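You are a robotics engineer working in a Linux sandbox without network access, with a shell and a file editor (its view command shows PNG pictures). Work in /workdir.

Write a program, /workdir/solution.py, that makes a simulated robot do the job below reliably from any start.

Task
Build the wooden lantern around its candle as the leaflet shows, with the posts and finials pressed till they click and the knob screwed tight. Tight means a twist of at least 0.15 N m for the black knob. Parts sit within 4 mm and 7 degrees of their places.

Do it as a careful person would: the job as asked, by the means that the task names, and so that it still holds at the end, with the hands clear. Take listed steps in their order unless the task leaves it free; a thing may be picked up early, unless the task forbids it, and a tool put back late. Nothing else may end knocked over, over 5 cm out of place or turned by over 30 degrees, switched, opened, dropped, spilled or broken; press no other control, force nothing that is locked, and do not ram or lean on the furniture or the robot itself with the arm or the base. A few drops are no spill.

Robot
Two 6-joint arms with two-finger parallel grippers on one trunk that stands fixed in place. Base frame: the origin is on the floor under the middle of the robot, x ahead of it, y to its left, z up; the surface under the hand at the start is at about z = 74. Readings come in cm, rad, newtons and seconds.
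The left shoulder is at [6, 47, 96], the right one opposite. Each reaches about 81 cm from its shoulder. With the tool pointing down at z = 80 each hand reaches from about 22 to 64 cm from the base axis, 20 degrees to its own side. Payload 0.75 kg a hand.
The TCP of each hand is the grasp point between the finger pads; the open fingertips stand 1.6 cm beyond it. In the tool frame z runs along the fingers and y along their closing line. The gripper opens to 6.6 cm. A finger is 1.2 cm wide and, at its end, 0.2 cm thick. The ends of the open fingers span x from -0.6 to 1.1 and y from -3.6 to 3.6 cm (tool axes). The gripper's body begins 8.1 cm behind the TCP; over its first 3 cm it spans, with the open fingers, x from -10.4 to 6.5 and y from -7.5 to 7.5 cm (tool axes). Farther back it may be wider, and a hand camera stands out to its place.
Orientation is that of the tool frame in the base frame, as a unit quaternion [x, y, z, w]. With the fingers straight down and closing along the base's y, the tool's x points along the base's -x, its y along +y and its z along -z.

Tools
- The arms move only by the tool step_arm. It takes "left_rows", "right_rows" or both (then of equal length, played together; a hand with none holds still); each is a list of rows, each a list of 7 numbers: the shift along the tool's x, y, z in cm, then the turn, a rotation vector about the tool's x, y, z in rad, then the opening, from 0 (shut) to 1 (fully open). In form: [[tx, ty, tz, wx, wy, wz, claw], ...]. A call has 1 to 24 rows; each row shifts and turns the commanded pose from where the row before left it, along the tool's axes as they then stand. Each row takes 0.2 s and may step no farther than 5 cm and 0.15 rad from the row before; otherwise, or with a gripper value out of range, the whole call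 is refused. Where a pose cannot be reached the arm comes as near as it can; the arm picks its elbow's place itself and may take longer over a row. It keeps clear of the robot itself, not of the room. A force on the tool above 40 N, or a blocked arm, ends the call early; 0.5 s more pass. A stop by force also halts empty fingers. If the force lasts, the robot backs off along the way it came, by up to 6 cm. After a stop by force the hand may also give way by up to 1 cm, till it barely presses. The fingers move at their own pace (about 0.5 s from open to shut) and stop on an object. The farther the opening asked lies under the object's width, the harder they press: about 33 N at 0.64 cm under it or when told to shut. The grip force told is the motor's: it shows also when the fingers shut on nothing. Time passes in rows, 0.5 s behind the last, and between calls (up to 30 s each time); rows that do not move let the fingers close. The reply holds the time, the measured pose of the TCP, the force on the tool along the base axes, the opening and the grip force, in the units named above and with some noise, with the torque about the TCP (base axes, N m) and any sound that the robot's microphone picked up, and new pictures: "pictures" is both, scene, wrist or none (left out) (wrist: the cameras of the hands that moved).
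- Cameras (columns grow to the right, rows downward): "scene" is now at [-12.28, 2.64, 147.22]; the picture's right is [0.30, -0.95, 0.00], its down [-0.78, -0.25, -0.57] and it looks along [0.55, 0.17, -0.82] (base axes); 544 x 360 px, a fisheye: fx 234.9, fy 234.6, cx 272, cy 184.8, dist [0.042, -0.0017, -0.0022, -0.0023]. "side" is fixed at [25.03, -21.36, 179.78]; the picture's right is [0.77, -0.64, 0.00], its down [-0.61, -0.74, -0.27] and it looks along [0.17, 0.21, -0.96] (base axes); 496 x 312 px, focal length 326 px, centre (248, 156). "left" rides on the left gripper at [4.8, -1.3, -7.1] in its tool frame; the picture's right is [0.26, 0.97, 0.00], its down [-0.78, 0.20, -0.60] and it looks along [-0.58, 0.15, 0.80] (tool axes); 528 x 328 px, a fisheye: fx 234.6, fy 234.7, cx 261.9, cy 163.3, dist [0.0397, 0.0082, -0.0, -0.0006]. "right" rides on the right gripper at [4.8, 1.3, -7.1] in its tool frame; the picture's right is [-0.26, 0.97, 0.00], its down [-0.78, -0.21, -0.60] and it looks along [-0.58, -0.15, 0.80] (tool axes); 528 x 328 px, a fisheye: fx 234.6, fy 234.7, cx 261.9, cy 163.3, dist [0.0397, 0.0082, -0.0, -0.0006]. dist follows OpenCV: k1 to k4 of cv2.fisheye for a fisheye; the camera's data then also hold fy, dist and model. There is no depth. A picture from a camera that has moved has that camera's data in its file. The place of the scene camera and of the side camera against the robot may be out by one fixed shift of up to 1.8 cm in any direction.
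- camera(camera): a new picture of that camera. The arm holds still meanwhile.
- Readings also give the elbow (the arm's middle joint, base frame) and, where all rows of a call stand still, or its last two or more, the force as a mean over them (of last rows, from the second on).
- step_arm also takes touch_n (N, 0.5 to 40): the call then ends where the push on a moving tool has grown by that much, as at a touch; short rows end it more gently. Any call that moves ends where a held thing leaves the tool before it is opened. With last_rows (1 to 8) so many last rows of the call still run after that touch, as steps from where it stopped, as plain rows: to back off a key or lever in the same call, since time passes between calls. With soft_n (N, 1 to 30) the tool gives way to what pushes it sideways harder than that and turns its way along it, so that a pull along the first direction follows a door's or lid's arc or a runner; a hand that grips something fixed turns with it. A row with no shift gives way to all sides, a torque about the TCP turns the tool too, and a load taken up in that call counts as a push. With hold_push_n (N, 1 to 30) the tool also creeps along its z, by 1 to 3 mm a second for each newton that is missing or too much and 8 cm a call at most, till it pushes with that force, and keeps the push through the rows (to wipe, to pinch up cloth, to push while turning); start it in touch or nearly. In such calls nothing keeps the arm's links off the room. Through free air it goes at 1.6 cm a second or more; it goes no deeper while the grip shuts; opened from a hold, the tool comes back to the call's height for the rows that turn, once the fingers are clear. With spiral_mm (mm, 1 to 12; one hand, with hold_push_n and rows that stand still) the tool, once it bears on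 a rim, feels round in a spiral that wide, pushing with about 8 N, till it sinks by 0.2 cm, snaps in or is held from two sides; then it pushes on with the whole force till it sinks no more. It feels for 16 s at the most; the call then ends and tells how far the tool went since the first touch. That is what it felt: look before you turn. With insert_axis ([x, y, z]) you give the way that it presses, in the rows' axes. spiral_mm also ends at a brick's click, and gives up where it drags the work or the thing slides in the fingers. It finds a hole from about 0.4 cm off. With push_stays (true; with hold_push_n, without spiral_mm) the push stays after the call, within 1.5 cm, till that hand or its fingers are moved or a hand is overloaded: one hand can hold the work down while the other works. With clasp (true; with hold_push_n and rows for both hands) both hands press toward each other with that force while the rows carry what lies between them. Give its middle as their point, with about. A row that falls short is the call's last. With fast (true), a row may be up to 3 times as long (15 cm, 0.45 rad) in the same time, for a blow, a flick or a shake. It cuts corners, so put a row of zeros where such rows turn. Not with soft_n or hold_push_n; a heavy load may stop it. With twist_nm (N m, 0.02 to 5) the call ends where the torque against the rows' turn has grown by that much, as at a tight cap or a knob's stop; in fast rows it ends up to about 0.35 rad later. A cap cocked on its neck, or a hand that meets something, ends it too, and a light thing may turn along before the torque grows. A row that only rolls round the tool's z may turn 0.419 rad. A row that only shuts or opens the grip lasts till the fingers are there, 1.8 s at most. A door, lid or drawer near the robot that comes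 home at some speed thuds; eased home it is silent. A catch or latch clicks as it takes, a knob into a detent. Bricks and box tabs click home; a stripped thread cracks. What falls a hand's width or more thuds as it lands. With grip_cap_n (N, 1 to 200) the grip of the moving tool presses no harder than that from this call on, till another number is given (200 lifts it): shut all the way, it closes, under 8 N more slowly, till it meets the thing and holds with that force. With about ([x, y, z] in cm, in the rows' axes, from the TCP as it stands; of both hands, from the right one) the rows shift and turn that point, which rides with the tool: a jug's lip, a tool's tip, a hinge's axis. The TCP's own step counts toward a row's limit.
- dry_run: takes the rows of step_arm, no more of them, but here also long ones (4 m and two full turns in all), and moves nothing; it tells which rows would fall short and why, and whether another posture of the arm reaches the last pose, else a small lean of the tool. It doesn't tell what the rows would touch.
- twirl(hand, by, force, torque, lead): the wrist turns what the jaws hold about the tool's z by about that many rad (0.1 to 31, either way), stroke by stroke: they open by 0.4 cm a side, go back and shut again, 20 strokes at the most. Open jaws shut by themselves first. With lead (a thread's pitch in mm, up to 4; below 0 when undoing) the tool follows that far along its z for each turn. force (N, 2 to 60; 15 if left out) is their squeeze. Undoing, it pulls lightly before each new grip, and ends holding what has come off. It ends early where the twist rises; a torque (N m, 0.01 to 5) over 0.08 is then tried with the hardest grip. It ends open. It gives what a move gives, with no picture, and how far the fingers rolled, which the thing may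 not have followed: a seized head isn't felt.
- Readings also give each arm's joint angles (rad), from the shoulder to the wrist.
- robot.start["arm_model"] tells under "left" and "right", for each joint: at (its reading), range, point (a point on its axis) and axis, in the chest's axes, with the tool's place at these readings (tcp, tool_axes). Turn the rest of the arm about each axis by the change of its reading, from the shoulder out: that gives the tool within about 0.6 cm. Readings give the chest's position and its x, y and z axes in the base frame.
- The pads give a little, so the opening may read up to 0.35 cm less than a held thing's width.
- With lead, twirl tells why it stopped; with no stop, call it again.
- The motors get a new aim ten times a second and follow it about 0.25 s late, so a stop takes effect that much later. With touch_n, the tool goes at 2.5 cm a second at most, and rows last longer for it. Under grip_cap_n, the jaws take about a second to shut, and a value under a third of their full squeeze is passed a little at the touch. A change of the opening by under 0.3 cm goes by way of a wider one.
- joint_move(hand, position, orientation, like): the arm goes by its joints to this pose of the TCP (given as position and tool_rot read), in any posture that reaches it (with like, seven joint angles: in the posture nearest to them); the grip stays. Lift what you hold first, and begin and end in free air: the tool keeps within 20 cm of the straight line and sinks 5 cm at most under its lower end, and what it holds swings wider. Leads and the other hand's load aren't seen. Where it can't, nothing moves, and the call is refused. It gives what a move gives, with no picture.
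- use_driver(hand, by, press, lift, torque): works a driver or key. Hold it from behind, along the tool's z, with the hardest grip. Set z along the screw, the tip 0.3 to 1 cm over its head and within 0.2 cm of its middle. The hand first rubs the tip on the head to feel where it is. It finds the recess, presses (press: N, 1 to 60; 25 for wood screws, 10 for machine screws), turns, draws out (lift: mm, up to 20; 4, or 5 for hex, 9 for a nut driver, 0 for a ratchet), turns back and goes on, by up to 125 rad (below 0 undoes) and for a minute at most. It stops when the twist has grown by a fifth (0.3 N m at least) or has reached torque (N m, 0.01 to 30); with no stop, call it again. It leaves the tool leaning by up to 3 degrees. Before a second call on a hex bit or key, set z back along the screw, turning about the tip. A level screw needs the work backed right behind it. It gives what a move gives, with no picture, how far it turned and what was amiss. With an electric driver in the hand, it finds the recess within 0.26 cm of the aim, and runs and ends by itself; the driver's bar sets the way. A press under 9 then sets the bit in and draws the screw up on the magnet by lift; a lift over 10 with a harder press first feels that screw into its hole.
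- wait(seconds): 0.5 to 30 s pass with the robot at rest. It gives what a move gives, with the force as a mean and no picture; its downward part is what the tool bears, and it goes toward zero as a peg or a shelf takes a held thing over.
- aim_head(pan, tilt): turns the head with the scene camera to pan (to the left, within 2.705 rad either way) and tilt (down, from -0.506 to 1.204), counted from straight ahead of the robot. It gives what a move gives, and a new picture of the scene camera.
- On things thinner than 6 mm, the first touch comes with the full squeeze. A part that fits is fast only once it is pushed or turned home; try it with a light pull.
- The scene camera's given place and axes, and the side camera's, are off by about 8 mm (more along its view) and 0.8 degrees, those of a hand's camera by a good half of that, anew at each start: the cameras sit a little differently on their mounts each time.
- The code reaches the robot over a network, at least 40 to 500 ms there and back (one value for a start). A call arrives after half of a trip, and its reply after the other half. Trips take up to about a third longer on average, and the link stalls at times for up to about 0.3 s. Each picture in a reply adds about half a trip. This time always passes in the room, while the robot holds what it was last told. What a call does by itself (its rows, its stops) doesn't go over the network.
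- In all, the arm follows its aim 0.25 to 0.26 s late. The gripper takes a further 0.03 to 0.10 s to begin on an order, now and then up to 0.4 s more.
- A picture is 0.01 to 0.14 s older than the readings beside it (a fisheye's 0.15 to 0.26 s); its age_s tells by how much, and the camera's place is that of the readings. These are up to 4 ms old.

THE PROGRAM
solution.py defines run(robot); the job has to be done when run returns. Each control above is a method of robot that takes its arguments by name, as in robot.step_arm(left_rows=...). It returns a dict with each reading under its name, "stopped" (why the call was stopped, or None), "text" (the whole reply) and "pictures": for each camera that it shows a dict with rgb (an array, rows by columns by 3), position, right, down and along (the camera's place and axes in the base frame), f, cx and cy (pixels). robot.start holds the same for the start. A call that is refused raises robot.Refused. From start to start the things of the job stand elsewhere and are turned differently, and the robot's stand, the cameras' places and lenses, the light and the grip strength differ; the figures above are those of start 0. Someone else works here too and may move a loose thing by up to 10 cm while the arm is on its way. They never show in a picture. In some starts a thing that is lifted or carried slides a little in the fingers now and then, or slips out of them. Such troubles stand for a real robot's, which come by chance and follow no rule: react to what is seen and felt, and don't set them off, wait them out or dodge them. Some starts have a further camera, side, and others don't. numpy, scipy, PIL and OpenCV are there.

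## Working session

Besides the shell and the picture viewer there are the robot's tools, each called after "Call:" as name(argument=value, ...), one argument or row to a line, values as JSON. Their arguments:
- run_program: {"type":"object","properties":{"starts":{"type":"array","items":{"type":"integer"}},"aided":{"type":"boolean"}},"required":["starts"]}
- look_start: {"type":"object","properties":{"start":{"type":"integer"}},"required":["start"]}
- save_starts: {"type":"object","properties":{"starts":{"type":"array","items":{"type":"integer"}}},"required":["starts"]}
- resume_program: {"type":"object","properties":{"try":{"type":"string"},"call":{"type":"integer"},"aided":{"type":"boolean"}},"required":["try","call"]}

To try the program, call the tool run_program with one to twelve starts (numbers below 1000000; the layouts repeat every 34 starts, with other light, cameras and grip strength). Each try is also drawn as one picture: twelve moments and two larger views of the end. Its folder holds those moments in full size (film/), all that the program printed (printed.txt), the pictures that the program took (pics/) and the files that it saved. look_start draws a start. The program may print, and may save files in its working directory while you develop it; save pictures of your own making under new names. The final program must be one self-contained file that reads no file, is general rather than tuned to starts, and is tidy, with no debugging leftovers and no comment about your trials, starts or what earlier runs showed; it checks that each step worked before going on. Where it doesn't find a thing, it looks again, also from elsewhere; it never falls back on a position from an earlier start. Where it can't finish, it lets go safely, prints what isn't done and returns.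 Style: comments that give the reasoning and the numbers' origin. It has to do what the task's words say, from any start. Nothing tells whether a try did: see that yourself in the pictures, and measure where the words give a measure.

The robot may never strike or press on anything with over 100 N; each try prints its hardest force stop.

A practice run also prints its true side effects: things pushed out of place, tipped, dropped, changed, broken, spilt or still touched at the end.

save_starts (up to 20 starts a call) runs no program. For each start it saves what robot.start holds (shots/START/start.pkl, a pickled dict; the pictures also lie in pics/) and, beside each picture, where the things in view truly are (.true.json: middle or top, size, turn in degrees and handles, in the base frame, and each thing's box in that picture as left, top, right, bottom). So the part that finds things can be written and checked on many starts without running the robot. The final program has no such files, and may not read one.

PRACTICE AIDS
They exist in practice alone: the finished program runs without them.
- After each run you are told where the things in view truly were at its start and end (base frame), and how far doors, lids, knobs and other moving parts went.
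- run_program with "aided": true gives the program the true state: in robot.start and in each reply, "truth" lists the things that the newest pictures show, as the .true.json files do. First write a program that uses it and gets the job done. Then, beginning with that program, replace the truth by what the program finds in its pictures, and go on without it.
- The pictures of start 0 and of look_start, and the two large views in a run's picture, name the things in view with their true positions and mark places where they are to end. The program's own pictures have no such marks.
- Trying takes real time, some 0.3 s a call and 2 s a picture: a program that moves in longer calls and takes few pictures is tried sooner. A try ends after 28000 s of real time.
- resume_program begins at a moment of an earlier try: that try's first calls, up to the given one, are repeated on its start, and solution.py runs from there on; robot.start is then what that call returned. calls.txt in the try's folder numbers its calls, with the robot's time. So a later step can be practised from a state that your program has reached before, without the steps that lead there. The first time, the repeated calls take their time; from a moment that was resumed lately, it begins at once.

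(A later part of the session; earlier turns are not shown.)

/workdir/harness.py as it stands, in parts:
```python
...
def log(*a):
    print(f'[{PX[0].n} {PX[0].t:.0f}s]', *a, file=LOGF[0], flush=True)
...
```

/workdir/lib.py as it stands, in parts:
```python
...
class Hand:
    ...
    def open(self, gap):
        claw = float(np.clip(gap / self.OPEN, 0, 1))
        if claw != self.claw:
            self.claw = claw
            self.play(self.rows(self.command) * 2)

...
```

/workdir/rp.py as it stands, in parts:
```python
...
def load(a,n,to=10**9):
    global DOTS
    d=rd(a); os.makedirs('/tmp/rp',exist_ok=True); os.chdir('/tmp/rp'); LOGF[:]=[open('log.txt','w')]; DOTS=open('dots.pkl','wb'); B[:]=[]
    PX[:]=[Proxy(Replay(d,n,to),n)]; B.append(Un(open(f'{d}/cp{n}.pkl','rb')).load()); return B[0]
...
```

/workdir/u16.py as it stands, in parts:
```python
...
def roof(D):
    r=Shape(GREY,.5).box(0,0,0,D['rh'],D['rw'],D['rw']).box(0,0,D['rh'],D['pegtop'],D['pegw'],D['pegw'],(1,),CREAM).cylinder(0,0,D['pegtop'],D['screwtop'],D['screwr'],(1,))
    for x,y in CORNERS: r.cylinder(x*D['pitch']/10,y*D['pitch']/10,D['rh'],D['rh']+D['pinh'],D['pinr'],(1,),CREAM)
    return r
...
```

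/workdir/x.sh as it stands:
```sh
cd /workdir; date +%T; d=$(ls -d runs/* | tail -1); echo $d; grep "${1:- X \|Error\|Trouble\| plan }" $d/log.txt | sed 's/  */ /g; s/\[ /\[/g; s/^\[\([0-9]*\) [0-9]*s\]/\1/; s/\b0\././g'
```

View /workdir/runs/018_start36/film.png

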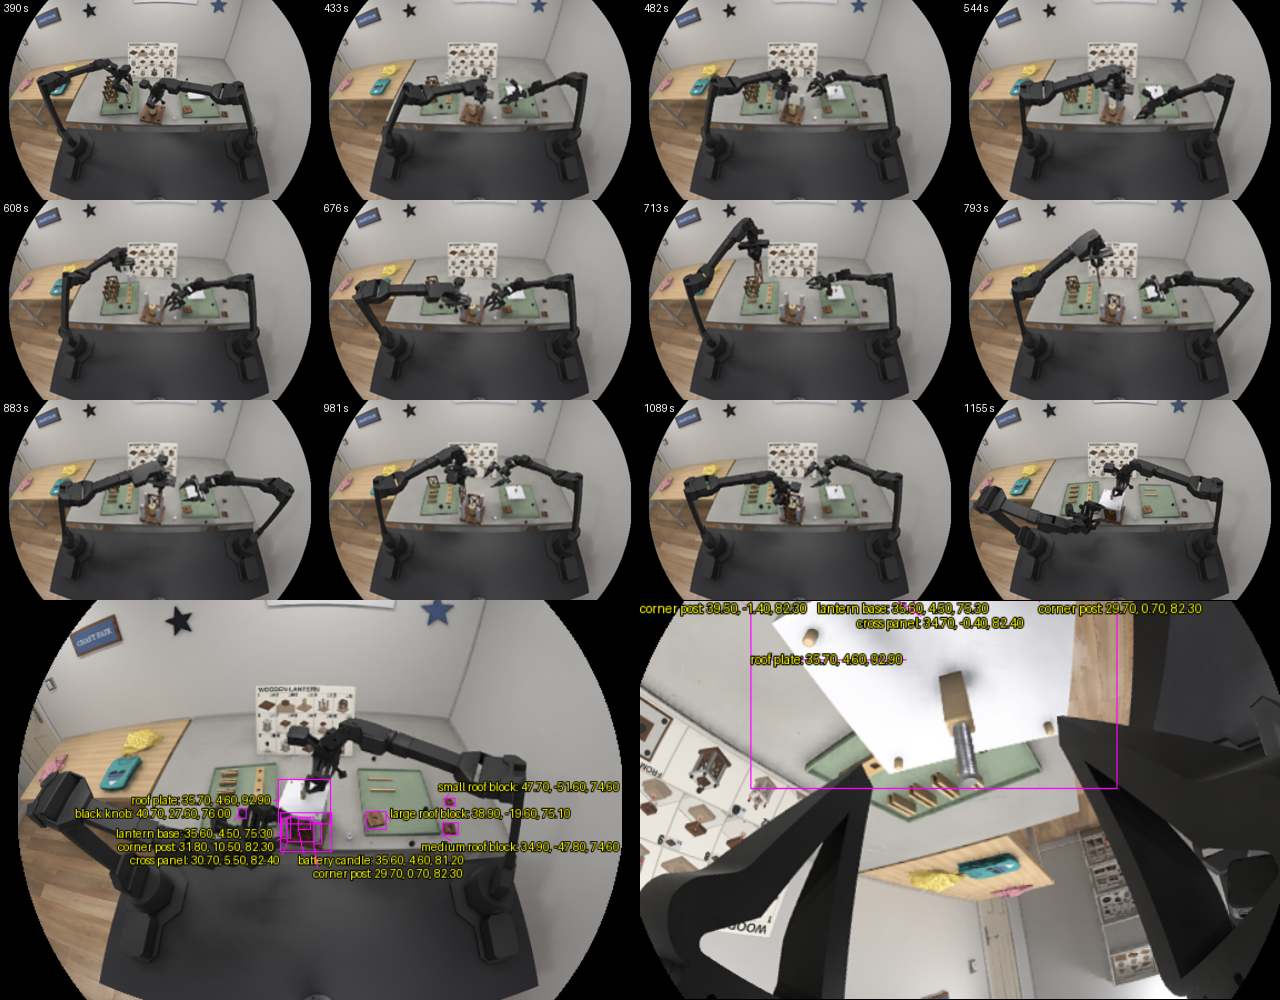

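```bash
cd /workdir && sh x.sh . | cut -c1-110 | sed -n '1,400p' | grep -v 'look r [.0-9]* *$' | awk 'NR>=1 && NR<=175' | sed 's/look //; s/miss //; s/ post / /; s/ pane / /'
```

```text
20:20:36
runs/018_start36
185 ===== cpu 1
185 plan left cost .2 tilt .30 lean .00 [47.53 23.19 74.5 ] -> [40.01 -1.17 74.91] q [.24 .7 -.94] [.2 1.
189 l .89 .94/60 off [.15 .01 -10.95]
192 l .89 .95/64 off [.02 .06 -8.32]
194 l .94 .98/62 off [.03 -.02 .16]
196 l .95 .97/37 off [-.12 -.04 -.04]
197 shut 1.89
199 l .91 1.00/25 in -4,-1,-4
201 l .91 1.00/25 -15,5,251/7,1,-3 in -3,-4,-1
202 r .76 .89/19 -19,5,258/7,5,-3 in -2,-11,3
203 hover 0 7,4,142/-6,6,6
204 l .93 1.00/25 6,4,140/-6,6,6 in -2,-11,3
205 r .77 .90/21 6,4,138/-6,5,5 in -2,-9,2
206 sink .62 up .04 1,-2,79/2,-3,-4
207 sink .70 up .09 4,0,15/3,-4,-4
208 ! step_arm ['heard: snap']
208 sink .26 up .28 11,-2,8/2,-6,-6
209 l .93 .96/25 6,-2,6/1,-1,-5 in 1,-10,6
210 r .79 .88/25 3,-2,9/1,2,-6 in 2,-14,9
214 l .90 .92/60 
215 r .81 .96/25 
215 ===== cpu 9
215 plan left cost .0 tilt .00 lean .00 [52.74 23.63 74.49] -> [42.27 8.61 74.89] q [-.05 1.16 -.59] [-.0
218 l .85 .82/39 off [. -.03 -11.15]
221 l .92 .85/47 off [-.05 -.02 -8.32]
223 l .90 .95/37 off [-.09 .05 .03]
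224 shut 1.9
226 l .94 .96/23 in -8,-2,-12
229 l .90 .96/23 1,2,275/0,-4,-1 in -5,-7,-11
230 r .85 .70/36 1,2,277/0,-3,2 in -6,-8,-13
231 hover 0 14,6,135/1,-5,-1
232 hover 1 -5,2,127/2,2,2
233 l .91 1.00/22 -5,0,127/1,3,2 in -6,-8,-12
234 r .86 .68/37 -6,0,128/1,3,3 in -6,-8,-13
235 sink .56 up .08 -4,-3,82/-1,2,2
236 sink .70 up .07 -2,0,10/-1,2,1
237 ! step_arm ['heard: snap']
237 sink .24 up .18 6,-2,-3/-2,0,3
238 l .91 1.00/19 5,-1,0/1,4,0 in -9,-8,-16
239 trace .86 -2,0,8,0,14,0
239 r .85 .90/31 -4,1,-6/-2,-3,5 in -17,-2,-9
243 l .89 .88/59 
244 r .84 .80/84 
244 ===== cpu 14
244 plan left cost .0 tilt .15 lean .00 [57.93 24.08 74.5 ] -> [30.35 1. 74.9 ] q [.03 1.09 -.6 ] [.09 1.
248 l .92 .95/73 off [-.08 -.18 -11.1 ]
251 l .90 .93/59 off [.09 .06 -8.25]
253 l .85 .97/36 off [.16 .06 .16]
255 l .84 .97/36 off [.07 -. .15]
257 l .90 .98/61 off [.01 -.09 -.03]
258 shut 1.88
260 l .84 1.00/24 in 3,-2,5
263 l .91 1.00/24 -9,2,269/3,-5,-2 in 2,-3,0
264 r .74 .83/23 -8,2,266/3,-5,-1 in 2,-1,1
265 hover 0 6,21,127/3,-1,2
266 hover 1 6,-5,138/-5,3,4
267 l .90 1.00/24 4,-3,135/-5,2,5 in 2,-1,0
268 r .76 .88/26 5,-3,133/-5,3,6 in 2,0,1
269 sink .50 up .33 5,-11,109/-7,2,3
270 l .93 .96/24 3,-7,111/-7,0,4 in 2,0,1
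271 r .75 .81/27 4,-8,110/-7,3,6 in 2,1,3
272 hover 2 3,-10,145/-3,2,7
273 l .92 1.00/24 2,-13,146/-3,1,5 in 3,0,3
274 r .76 .92/26 2,-14,145/-3,2,6 in 4,1,4
275 hover 3 0,-12,133/-4,2,1
276 l .92 1.00/24 -1,-9,134/-4,1,2 in 4,1,3
277 r .76 .89/27 -1,-10,133/-5,2,2 in 4,1,5
278 sink .56 up .36 4,-9,111/-6,-1,0
279 l .92 .96/24 1,-5,111/-6,-3,0 in 4,1,3
280 r .75 .75/28 1,-6,112/-6,-1,1 in 5,0,5
281 hover 4 12,-5,136/-1,-1,0
282 l .91 1.00/24 13,-10,135/-3,-2,3 in 5,-1,4
283 r .76 .89/27 15,-11,129/-3,-1,5 in 5,5,5
284 hover 5 -6,-8,131/-3,0,0
285 l .93 .96/24 -6,-4,132/-2,-2,1 in 4,4,4
286 r .74 .89/27 -6,-4,132/-3,-1,1 in 4,4,5
287 sink .57 up .06 -2,1,81/-2,-2,-1
288 sink .70 up .05 -2,1,11/-2,-1,-3
289 ! step_arm ['heard: snap']
289 sink .26 up .20 -3,0,0/-1,-1,-4
290 l .93 .96/24 -1,0,2/-3,-7,-5 in 2,4,0
291 r .77 .86/28 -2,-1,6/-3,-2,-2 in 3,1,4
295 l .90 .86/58 
296 r .80 .94/33 
296 ===== cpu 24
296 plan left cost .5 tilt .30 lean .00 [63.06 24.51 74.49] -> [32.5 10.75 74.89] q [.11 1.02 -.62] [.29 
299 l .93 .97/59 off [-.21 .01 -11.08]
302 l .90 .92/64 off [.19 -.01 -8.16]
304 l .90 .98/62 off [-.01 -.07 -.03]
305 shut 1.9
307 l .95 1.00/25 in 2,-2,2
310 l .85 1.00/25 -2,-7,273/0,-4,6 in 2,-5,4
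311 r .84 .96/27 0,-7,267/-1,-8,5 in 2,0,1
312 hover 0 -8,12,130/0,4,-4
313 l .87 1.00/25 -7,13,132/0,4,-2 in 2,0,1
314 r .85 .89/31 -7,14,132/0,3,-4 in 2,0,1
315 hover 1 -3,-7,147/-4,0,-1
316 l .87 1.00/25 -1,-6,147/-4,1,-1 in 2,-1,1
317 r .85 .81/31 -1,-6,146/-4,0,0 in 2,0,1
318 sink .54 up .32 14,-9,107/-4,-4,-6
319 l .93 1.00/25 5,-6,109/-2,2,-6 in 8,-2,6
320 r .87 .94/33 5,-5,107/-3,3,-7 in 9,-1,7
321 hover 2 11,-12,136/-4,-2,1
322 l .91 1.00/25 11,-13,136/-5,-2,7 in 10,-3,8
323 r .86 .85/31 13,-12,133/-5,-2,0 in 10,1,8
324 hover 3 3,-7,136/0,-4,-1
325 l .91 1.00/25 1,-9,136/0,-5,-1 in 10,0,8
326 r .88 .94/31 1,-8,137/0,-3,-5 in 10,-1,9
327 sink .55 up .29 12,-9,104/-2,-7,-8
328 l .91 1.00/25 4,-4,106/3,1,-8 in 16,-5,18
329 r .88 .91/33 4,-3,106/3,2,-10 in 17,-5,19
330 hover 4 -2,1,127/0,2,-2
331 l .89 1.00/25 9,-11,127/-11,-6,0 in 8,-3,8
332 r .86 .87/31 10,-9,126/-11,-7,6 in 8,-2,8
333 hover 5 -3,-8,132/-4,0,-2
334 l .88 1.00/25 -1,-9,134/-5,1,-2 in 8,-2,8
335 r .86 .91/31 -1,-9,134/-5,2,-5 in 9,-2,9
336 sink .57 up .01 0,6,76/3,0,2
337 sink .70 up .03 0,3,9/5,2,0
338 ! step_arm ['heard: snap']
338 sink .25 up .17 3,3,-2/5,0,-3
339 l .93 1.00/22 0,1,-3/3,1,-2 in 11,-3,10
340 r .87 .90/30 1,2,-3/3,-1,-4 in 10,-3,8
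344 l .88 .86/60 
345 r .89 .93/43 
345 ===== panel cpu 38
345 plan panel left cost .7 tilt .45 lean .00 [46.45 36.2 74.49] -> [41.22 3.74 75.95] q [.35 1.32 -2.32] [-.4
350 l .95 .93/55 off [.05 -.1 -11.02]
353 l .92 .95/56 off [-.02 -.07 -3.07]
355 l .90 .96/53 off [-.03 -.02 -.01]
356 shut .38
358 l .95 .96/28 in 15,-4,12
361 l .88 .96/27 0,7,1424/-8,7,7 in 3,6,0
362 r .87 .93/57 -5,-8,1433/-16,6,4 in -12,6,-10
363 hover 0 4,8,1330/3,0,2
364 l .90 .93/28 8,4,1329/1,0,3 in -12,6,-11
365 r .88 .91/60 6,5,1332/2,-1,2 in -12,5,-10
366 hover 1 0,3,1308/2,3,4
367 l .89 .96/28 0,4,1307/3,4,5 in -12,6,-10
368 r .89 .90/62 -1,4,1308/4,4,5 in -11,5,-10
369 sink .55 up -.03 1,-6,1264/1,-1,-1
370 sink .70 up .06 3,-9,1202/0,-3,-2
371 sink 1.00 up -.01 -3,-7,1095/0,-2,-5
372 sink 1.50 up -.17 -8,-3,929/1,2,-3
373 sink 1.50 up .20 -1,-12,816/-4,-2,-6
374 sink 1.50 up .17 3,-11,662/-3,-3,2
375 sink 1.50 up .17 2,-4,513/-2,-3,-1
376 sink 1.50 up .16 -1,-3,362/-2,-3,-3
377 sink 1.50 up .28 -2,-7,223/-2,-1,-4
378 sink 1.50 up .22 4,-3,67/-1,-1,2
379 sink .65 up .28 2,-5,8/-1,0,2
380 l .84 1.00/8 4,-17,9/-6,2,2 in -19,11,-17
381 r .89 .67/19 4,-11,8/-3,2,5 in -15,10,-15
385 l .86 .92/26 
386 r .88 .86/35 
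386 ===== panel cpu 46
386 plan panel left cost .5 tilt .45 lean .00 [51.67 36.64 74.5 ] -> [35.32 -.12 75.95] q [.35 1.4 -2.23] [.39
390 l .92 .95/56 off [.09 .06 -10.98]
393 l .86 .95/55 off [.07 -.04 -3.1 ]
395 l .79 .88/51 off [.08 -.11 -.06]
396 shut .38
398 l .90 .96/28 in 15,-4,12
401 l .90 .93/28 -34,-7,1439/-4,14,-5 in 27,-2,20
402 r .80 .93/27 5,-12,1445/-8,-10,-6 in -7,9,-5
403 hover 0 3,1,1369/-2,0,6
404 l .90 .90/29 2,0,1368/-2,0,4 in -8,10,-6
405 r .83 1.00/28 4,-1,1368/-2,0,5 in -9,10,-6
406 sink .63 up .31 4,-12,1297/-5,-6,-4
407 l .90 .93/29 -17,-9,1293/-4,8,-11 in 9,6,8
408 r .83 1.00/31 3,-13,1295/-4,-4,-5 in -6,10,-4 LOW .25/16
409 hover 1 -6,10,1290/6,4,-6
410 l .91 .93/29 -14,17,1287/10,8,-12 in 1,10,1
411 r .82 .97/30 -3,14,1290/9,2,-8 in -7,10,-5
```

```bash
cd /workdir && sh x.sh . | cut -c1-100 | awk '$1>=412 && $1<=494 || $1>=574' | grep -v ' look l ' | sed 's/look //; s/miss //; s/ post / /; s/ pane / /'; cat runs/018_start36/calls.txt | sed -n '200,206p' | cut -c1-200; ls runs/018_start36
```

```text
runs/018_start36
412 hover 2 -7,0,1299/2,0,2
414 r .82 .97/30 -8,-1,1298/2,0,1 in -7,11,-5 LOW .23/18
415 sink .54 up .26 2,-15,1293/-3,-4,-2
417 r .84 1.00/31 -1,-9,1291/0,-3,0 in -5,11,-3 LOW .13/15
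418 hover 3 -2,2,1320/1,1,2
420 r .83 1.00/30 1,-1,1321/0,0,0 in -7,11,-5 LOW .23/17
421 sink .56 up .28 9,-14,1295/-4,-4,-2
423 r .83 1.00/31 3,-14,1295/-6,0,1 in -4,10,-2 LOW .18/15
424 hover 4 12,4,1312/4,-1,-1
426 r .83 .97/30 8,3,1305/5,0,-6 in -3,12,-1 LOW .18/15
427 sink .48 up .20 6,-9,1288/-1,-6,-11
429 r .83 1.00/31 7,-5,1292/1,-7,-6 in -3,10,-2 LOW .13/16
430 hover 5 11,-4,1327/-1,-2,0
432 r .84 .97/30 9,-3,1326/-1,-2,-2 in -4,11,-2 LOW .22/15
433 sink .54 up .21 3,-5,1288/-2,-2,-6
435 r .84 1.00/31 4,-7,1288/-4,-1,-5 in -4,11,-2 LOW .13/15
436 hover 6 6,-4,1309/-1,-2,0
438 r .84 .94/31 5,-6,1311/-2,-2,0 in -4,10,-2
439 sink .57 up .22 -1,-12,1289/-6,-5,-4
441 r .82 1.00/31 -2,-9,1291/-6,-5,-3 in -4,9,-2 LOW .17/15
442 hover 7 -6,-8,1328/0,2,-2
444 r .82 1.00/30 -6,-9,1327/-1,1,-5 in -5,10,-3 LOW .16/17
445 sink .54 up .26 -2,-9,1293/-3,-3,-9
447 r .84 1.00/31 -2,-7,1292/-2,-3,-5 in -5,10,-3 LOW .08/16
448 hover 8 3,0,1308/0,0,-2
450 r .84 1.00/30 1,-4,1310/-2,0,-6 in -5,9,-3 LOW .16/17
451 sink .57 up .25 6,-15,1292/-7,-5,-7
453 r .84 1.00/31 3,-12,1292/-6,-3,-3 in -3,9,-2 LOW .09/15
454 hover 9 -1,-1,1313/-2,-1,-2
456 r .84 .97/30 2,-1,1312/-1,-3,-5 in -7,10,-4 LOW .20/17
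457 sink .54 up .27 7,-12,1294/-5,-7,-6
459 r .84 1.00/31 5,-15,1295/-9,-4,-3 in -4,9,-2 LOW .13/15
460 hover 10 5,-6,1331/1,-1,1
462 r .84 .93/30 3,-2,1330/4,-2,-3 in -4,10,-3 LOW .24/17
463 sink .54 up .24 1,-4,1290/0,-3,-8
465 r .84 1.00/31 1,-5,1291/1,-3,-8 in -4,10,-3 LOW .13/16
466 hover 11 -2,1,1320/1,3,-1
468 r .84 1.00/30 -2,3,1321/2,0,-2 in -7,9,-5 LOW .15/17
469 sink .55 up .23 5,-7,1290/-1,-4,-5
471 r .84 1.00/31 3,-6,1289/-1,-2,-2 in -5,9,-3 LOW .09/15
472 hover 12 2,1,1339/-2,2,1
474 r .84 .97/30 1,0,1338/-1,2,-1 in -4,10,-2
475 sink .55 up .16 3,1,1283/-1,0,-3
477 r .85 1.00/31 4,1,1283/0,-1,-3 in -5,10,-3 LOW .05/15
478 sink .70 up .43 5,-6,1240/-4,-3,-5
479 sink 1.00 up -.14 6,-2,1083/2,-1,-2
480 sink 1.50 up -.19 -1,7,928/3,0,-5
481 sink 1.50 up .03 8,-3,800/1,-2,-1
482 sink 1.50 up -.05 9,-2,642/2,-3,-5
483 sink 1.50 up -.22 6,9,476/4,-1,-3
484 sink 1.50 up -.04 9,3,343/3,-3,-5
485 sink 1.50 up -.04 11,0,193/3,-2,-1
486 sink 1.50 up -.02 11,-1,45/2,-2,-1
487 sink .67 up .19 12,-2,-1/1,-3,-2
489 r .87 1.00/15 4,0,-4/5,3,4 in 2,7,3
494 r .85 1.00/30 
494 ===== panel cpu 76
494 plan panel left cost .0 tilt .00 lean .00 [56.82 37.04 74.52] -> [37.37 9.64 75.98] q [-.05 1.25
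574 r .86 .96/26 
574 ===== roof cpu 96
574 plan roof right cost .5 tilt .45 lean .00 [54.85 -27.45 75.84] -> [36.37 4.74 89. ] q [.54 1.01 
579 r .87 roof .92/136 off [. .04 -10.84]
582 r .84 roof .87/114 off [-.07 -.05 -5.29]
584 r .73 roof .70/100 off [-.06 -.16 -. ]
586 r .72 roof .65/101 off [.05 .14 .09]
587 shut 1.1
589 r .87 roof .80/60 in -1,-3,-2
592 r .84 roof .81/59 1,-18,222/-7,5,0 in -2,-4,-3
594 hover 0 -8,1,117/1,5,-3
595 r .87 roof .85/59 -8,2,117/2,5,-3 in -2,-4,-3
597 hover 1 4,-3,109/-2,-2,-3
598 r .87 roof .85/59 4,-3,109/-2,-2,-4 in -2,-4,-3
600 sink .54 up -.01 -1,-1,52/-3,-2,2
601 sink .70 up .25 3,9,9/3,-5,2
602 sink .04 up .29 2,8,9/3,-5,1
603 r .86 roof .83/59 2,8,10/1,-2,1 in -1,-4,-1
608 r .91 roof .91/140 
609 ===== end cpu 103
200 427.8 s step_arm
201 428.1 s camera
202 428.9 s camera
203 432.6 s step_arm
204 432.9 s camera
205 433.6 s camera
206 436.1 s step_arm
calls.txt
cp185.pkl
cp215.pkl
cp244.pkl
cp296.pkl
cp345.pkl
cp386.pkl
cp494.pkl
cp538.pkl
cp574.pkl
cp609.pkl
dots.pkl
film
film.png
log.pkl
log.txt
pics
printed.txt
solution.py
```

```bash
cd /workdir
python - <<'E'
import pickle,numpy as np
np.set_printoptions(precision=2,suppress=True,linewidth=200)
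f=open('runs/018_start36/log.pkl','rb'); L=[]
while True:
    try: L.append(pickle.load(f))
    except EOFError: break
print(len(L)); 
for t in L[-1][2].get('truth',[])[:3]: print(t)
for e in L[::-1]:
    if e[0]=='step_arm': print(e[2]['text']); break
E
tail -5 runs/018_start36/printed.txt | cut -c1-300
```

```text
427
{'name': 'lantern base', 'centre': [35.6, 4.5, 75.3], 'size': [14.5, 14.5, 2.7], 'yaw': -12.0, 'tilt': 0, 'foot_top_z': [74.0, 76.7]}
{'name': 'candle dish', 'centre': [35.6, 4.6, 76.7], 'size': [5.8, 5.8, 1.5], 'yaw': 22.0, 'tilt': 0, 'foot_top_z': [76.0, 77.5]}
{'name': 'battery candle', 'centre': [35.6, 4.6, 81.2], 'size': [4.4, 4.4, 8.9], 'yaw': 154.0, 'tilt': 0, 'foot_top_z': [76.8, 85.7]}
time: 1154.0
left_position: [20.35, 9.57, 98.61]
left_tool_rot: [-0.453, 0.758, -0.434, 0.18]
left_ft_force: [0.5, -1.3, -0.5]
left_mean force: [-0.02, -1.02, -0.19]
left_torque: [0.01, -0.02, 0.0]
left_finger_gap: 6.56
left_finger_force: 0.1
left_joint angles: [1.532, -0.108, 0.0, 2.271, -1.309, 0.733, -2.735]
left_elbow: [6.28, 44.21, 126.67]
right_position: [35.2, 1.78, 98.54]
right_tool_rot: [-0.592, 0.775, 0.151, 0.159]
right_ft_force: [4.9, 7.7, 0.3]
right_mean force: [5.59, 8.51, -0.14]
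right_torque: [0.16, -0.11, -0.05]
right_finger_gap: 6.6
right_finger_force: 0.0
right_joint angles: [0.967, 0.483, 0.0, 1.194, 0.213, 1.073, -0.405]
right_elbow: [16.84, -31.35, 119.75]
right joints allow a turn about the tool's z of: [3.316, -2.618]
chest position: [0.01, -0.0, 95.99]
chest axes: [[1.0, 0.0, 0.0], [0.0, 1.0, 0.0], [0.0, 0.0, 1.0]]
head pan, tilt: [-0.002, 0.899]
calls 609 pics 194 cpu 103 left 0
```

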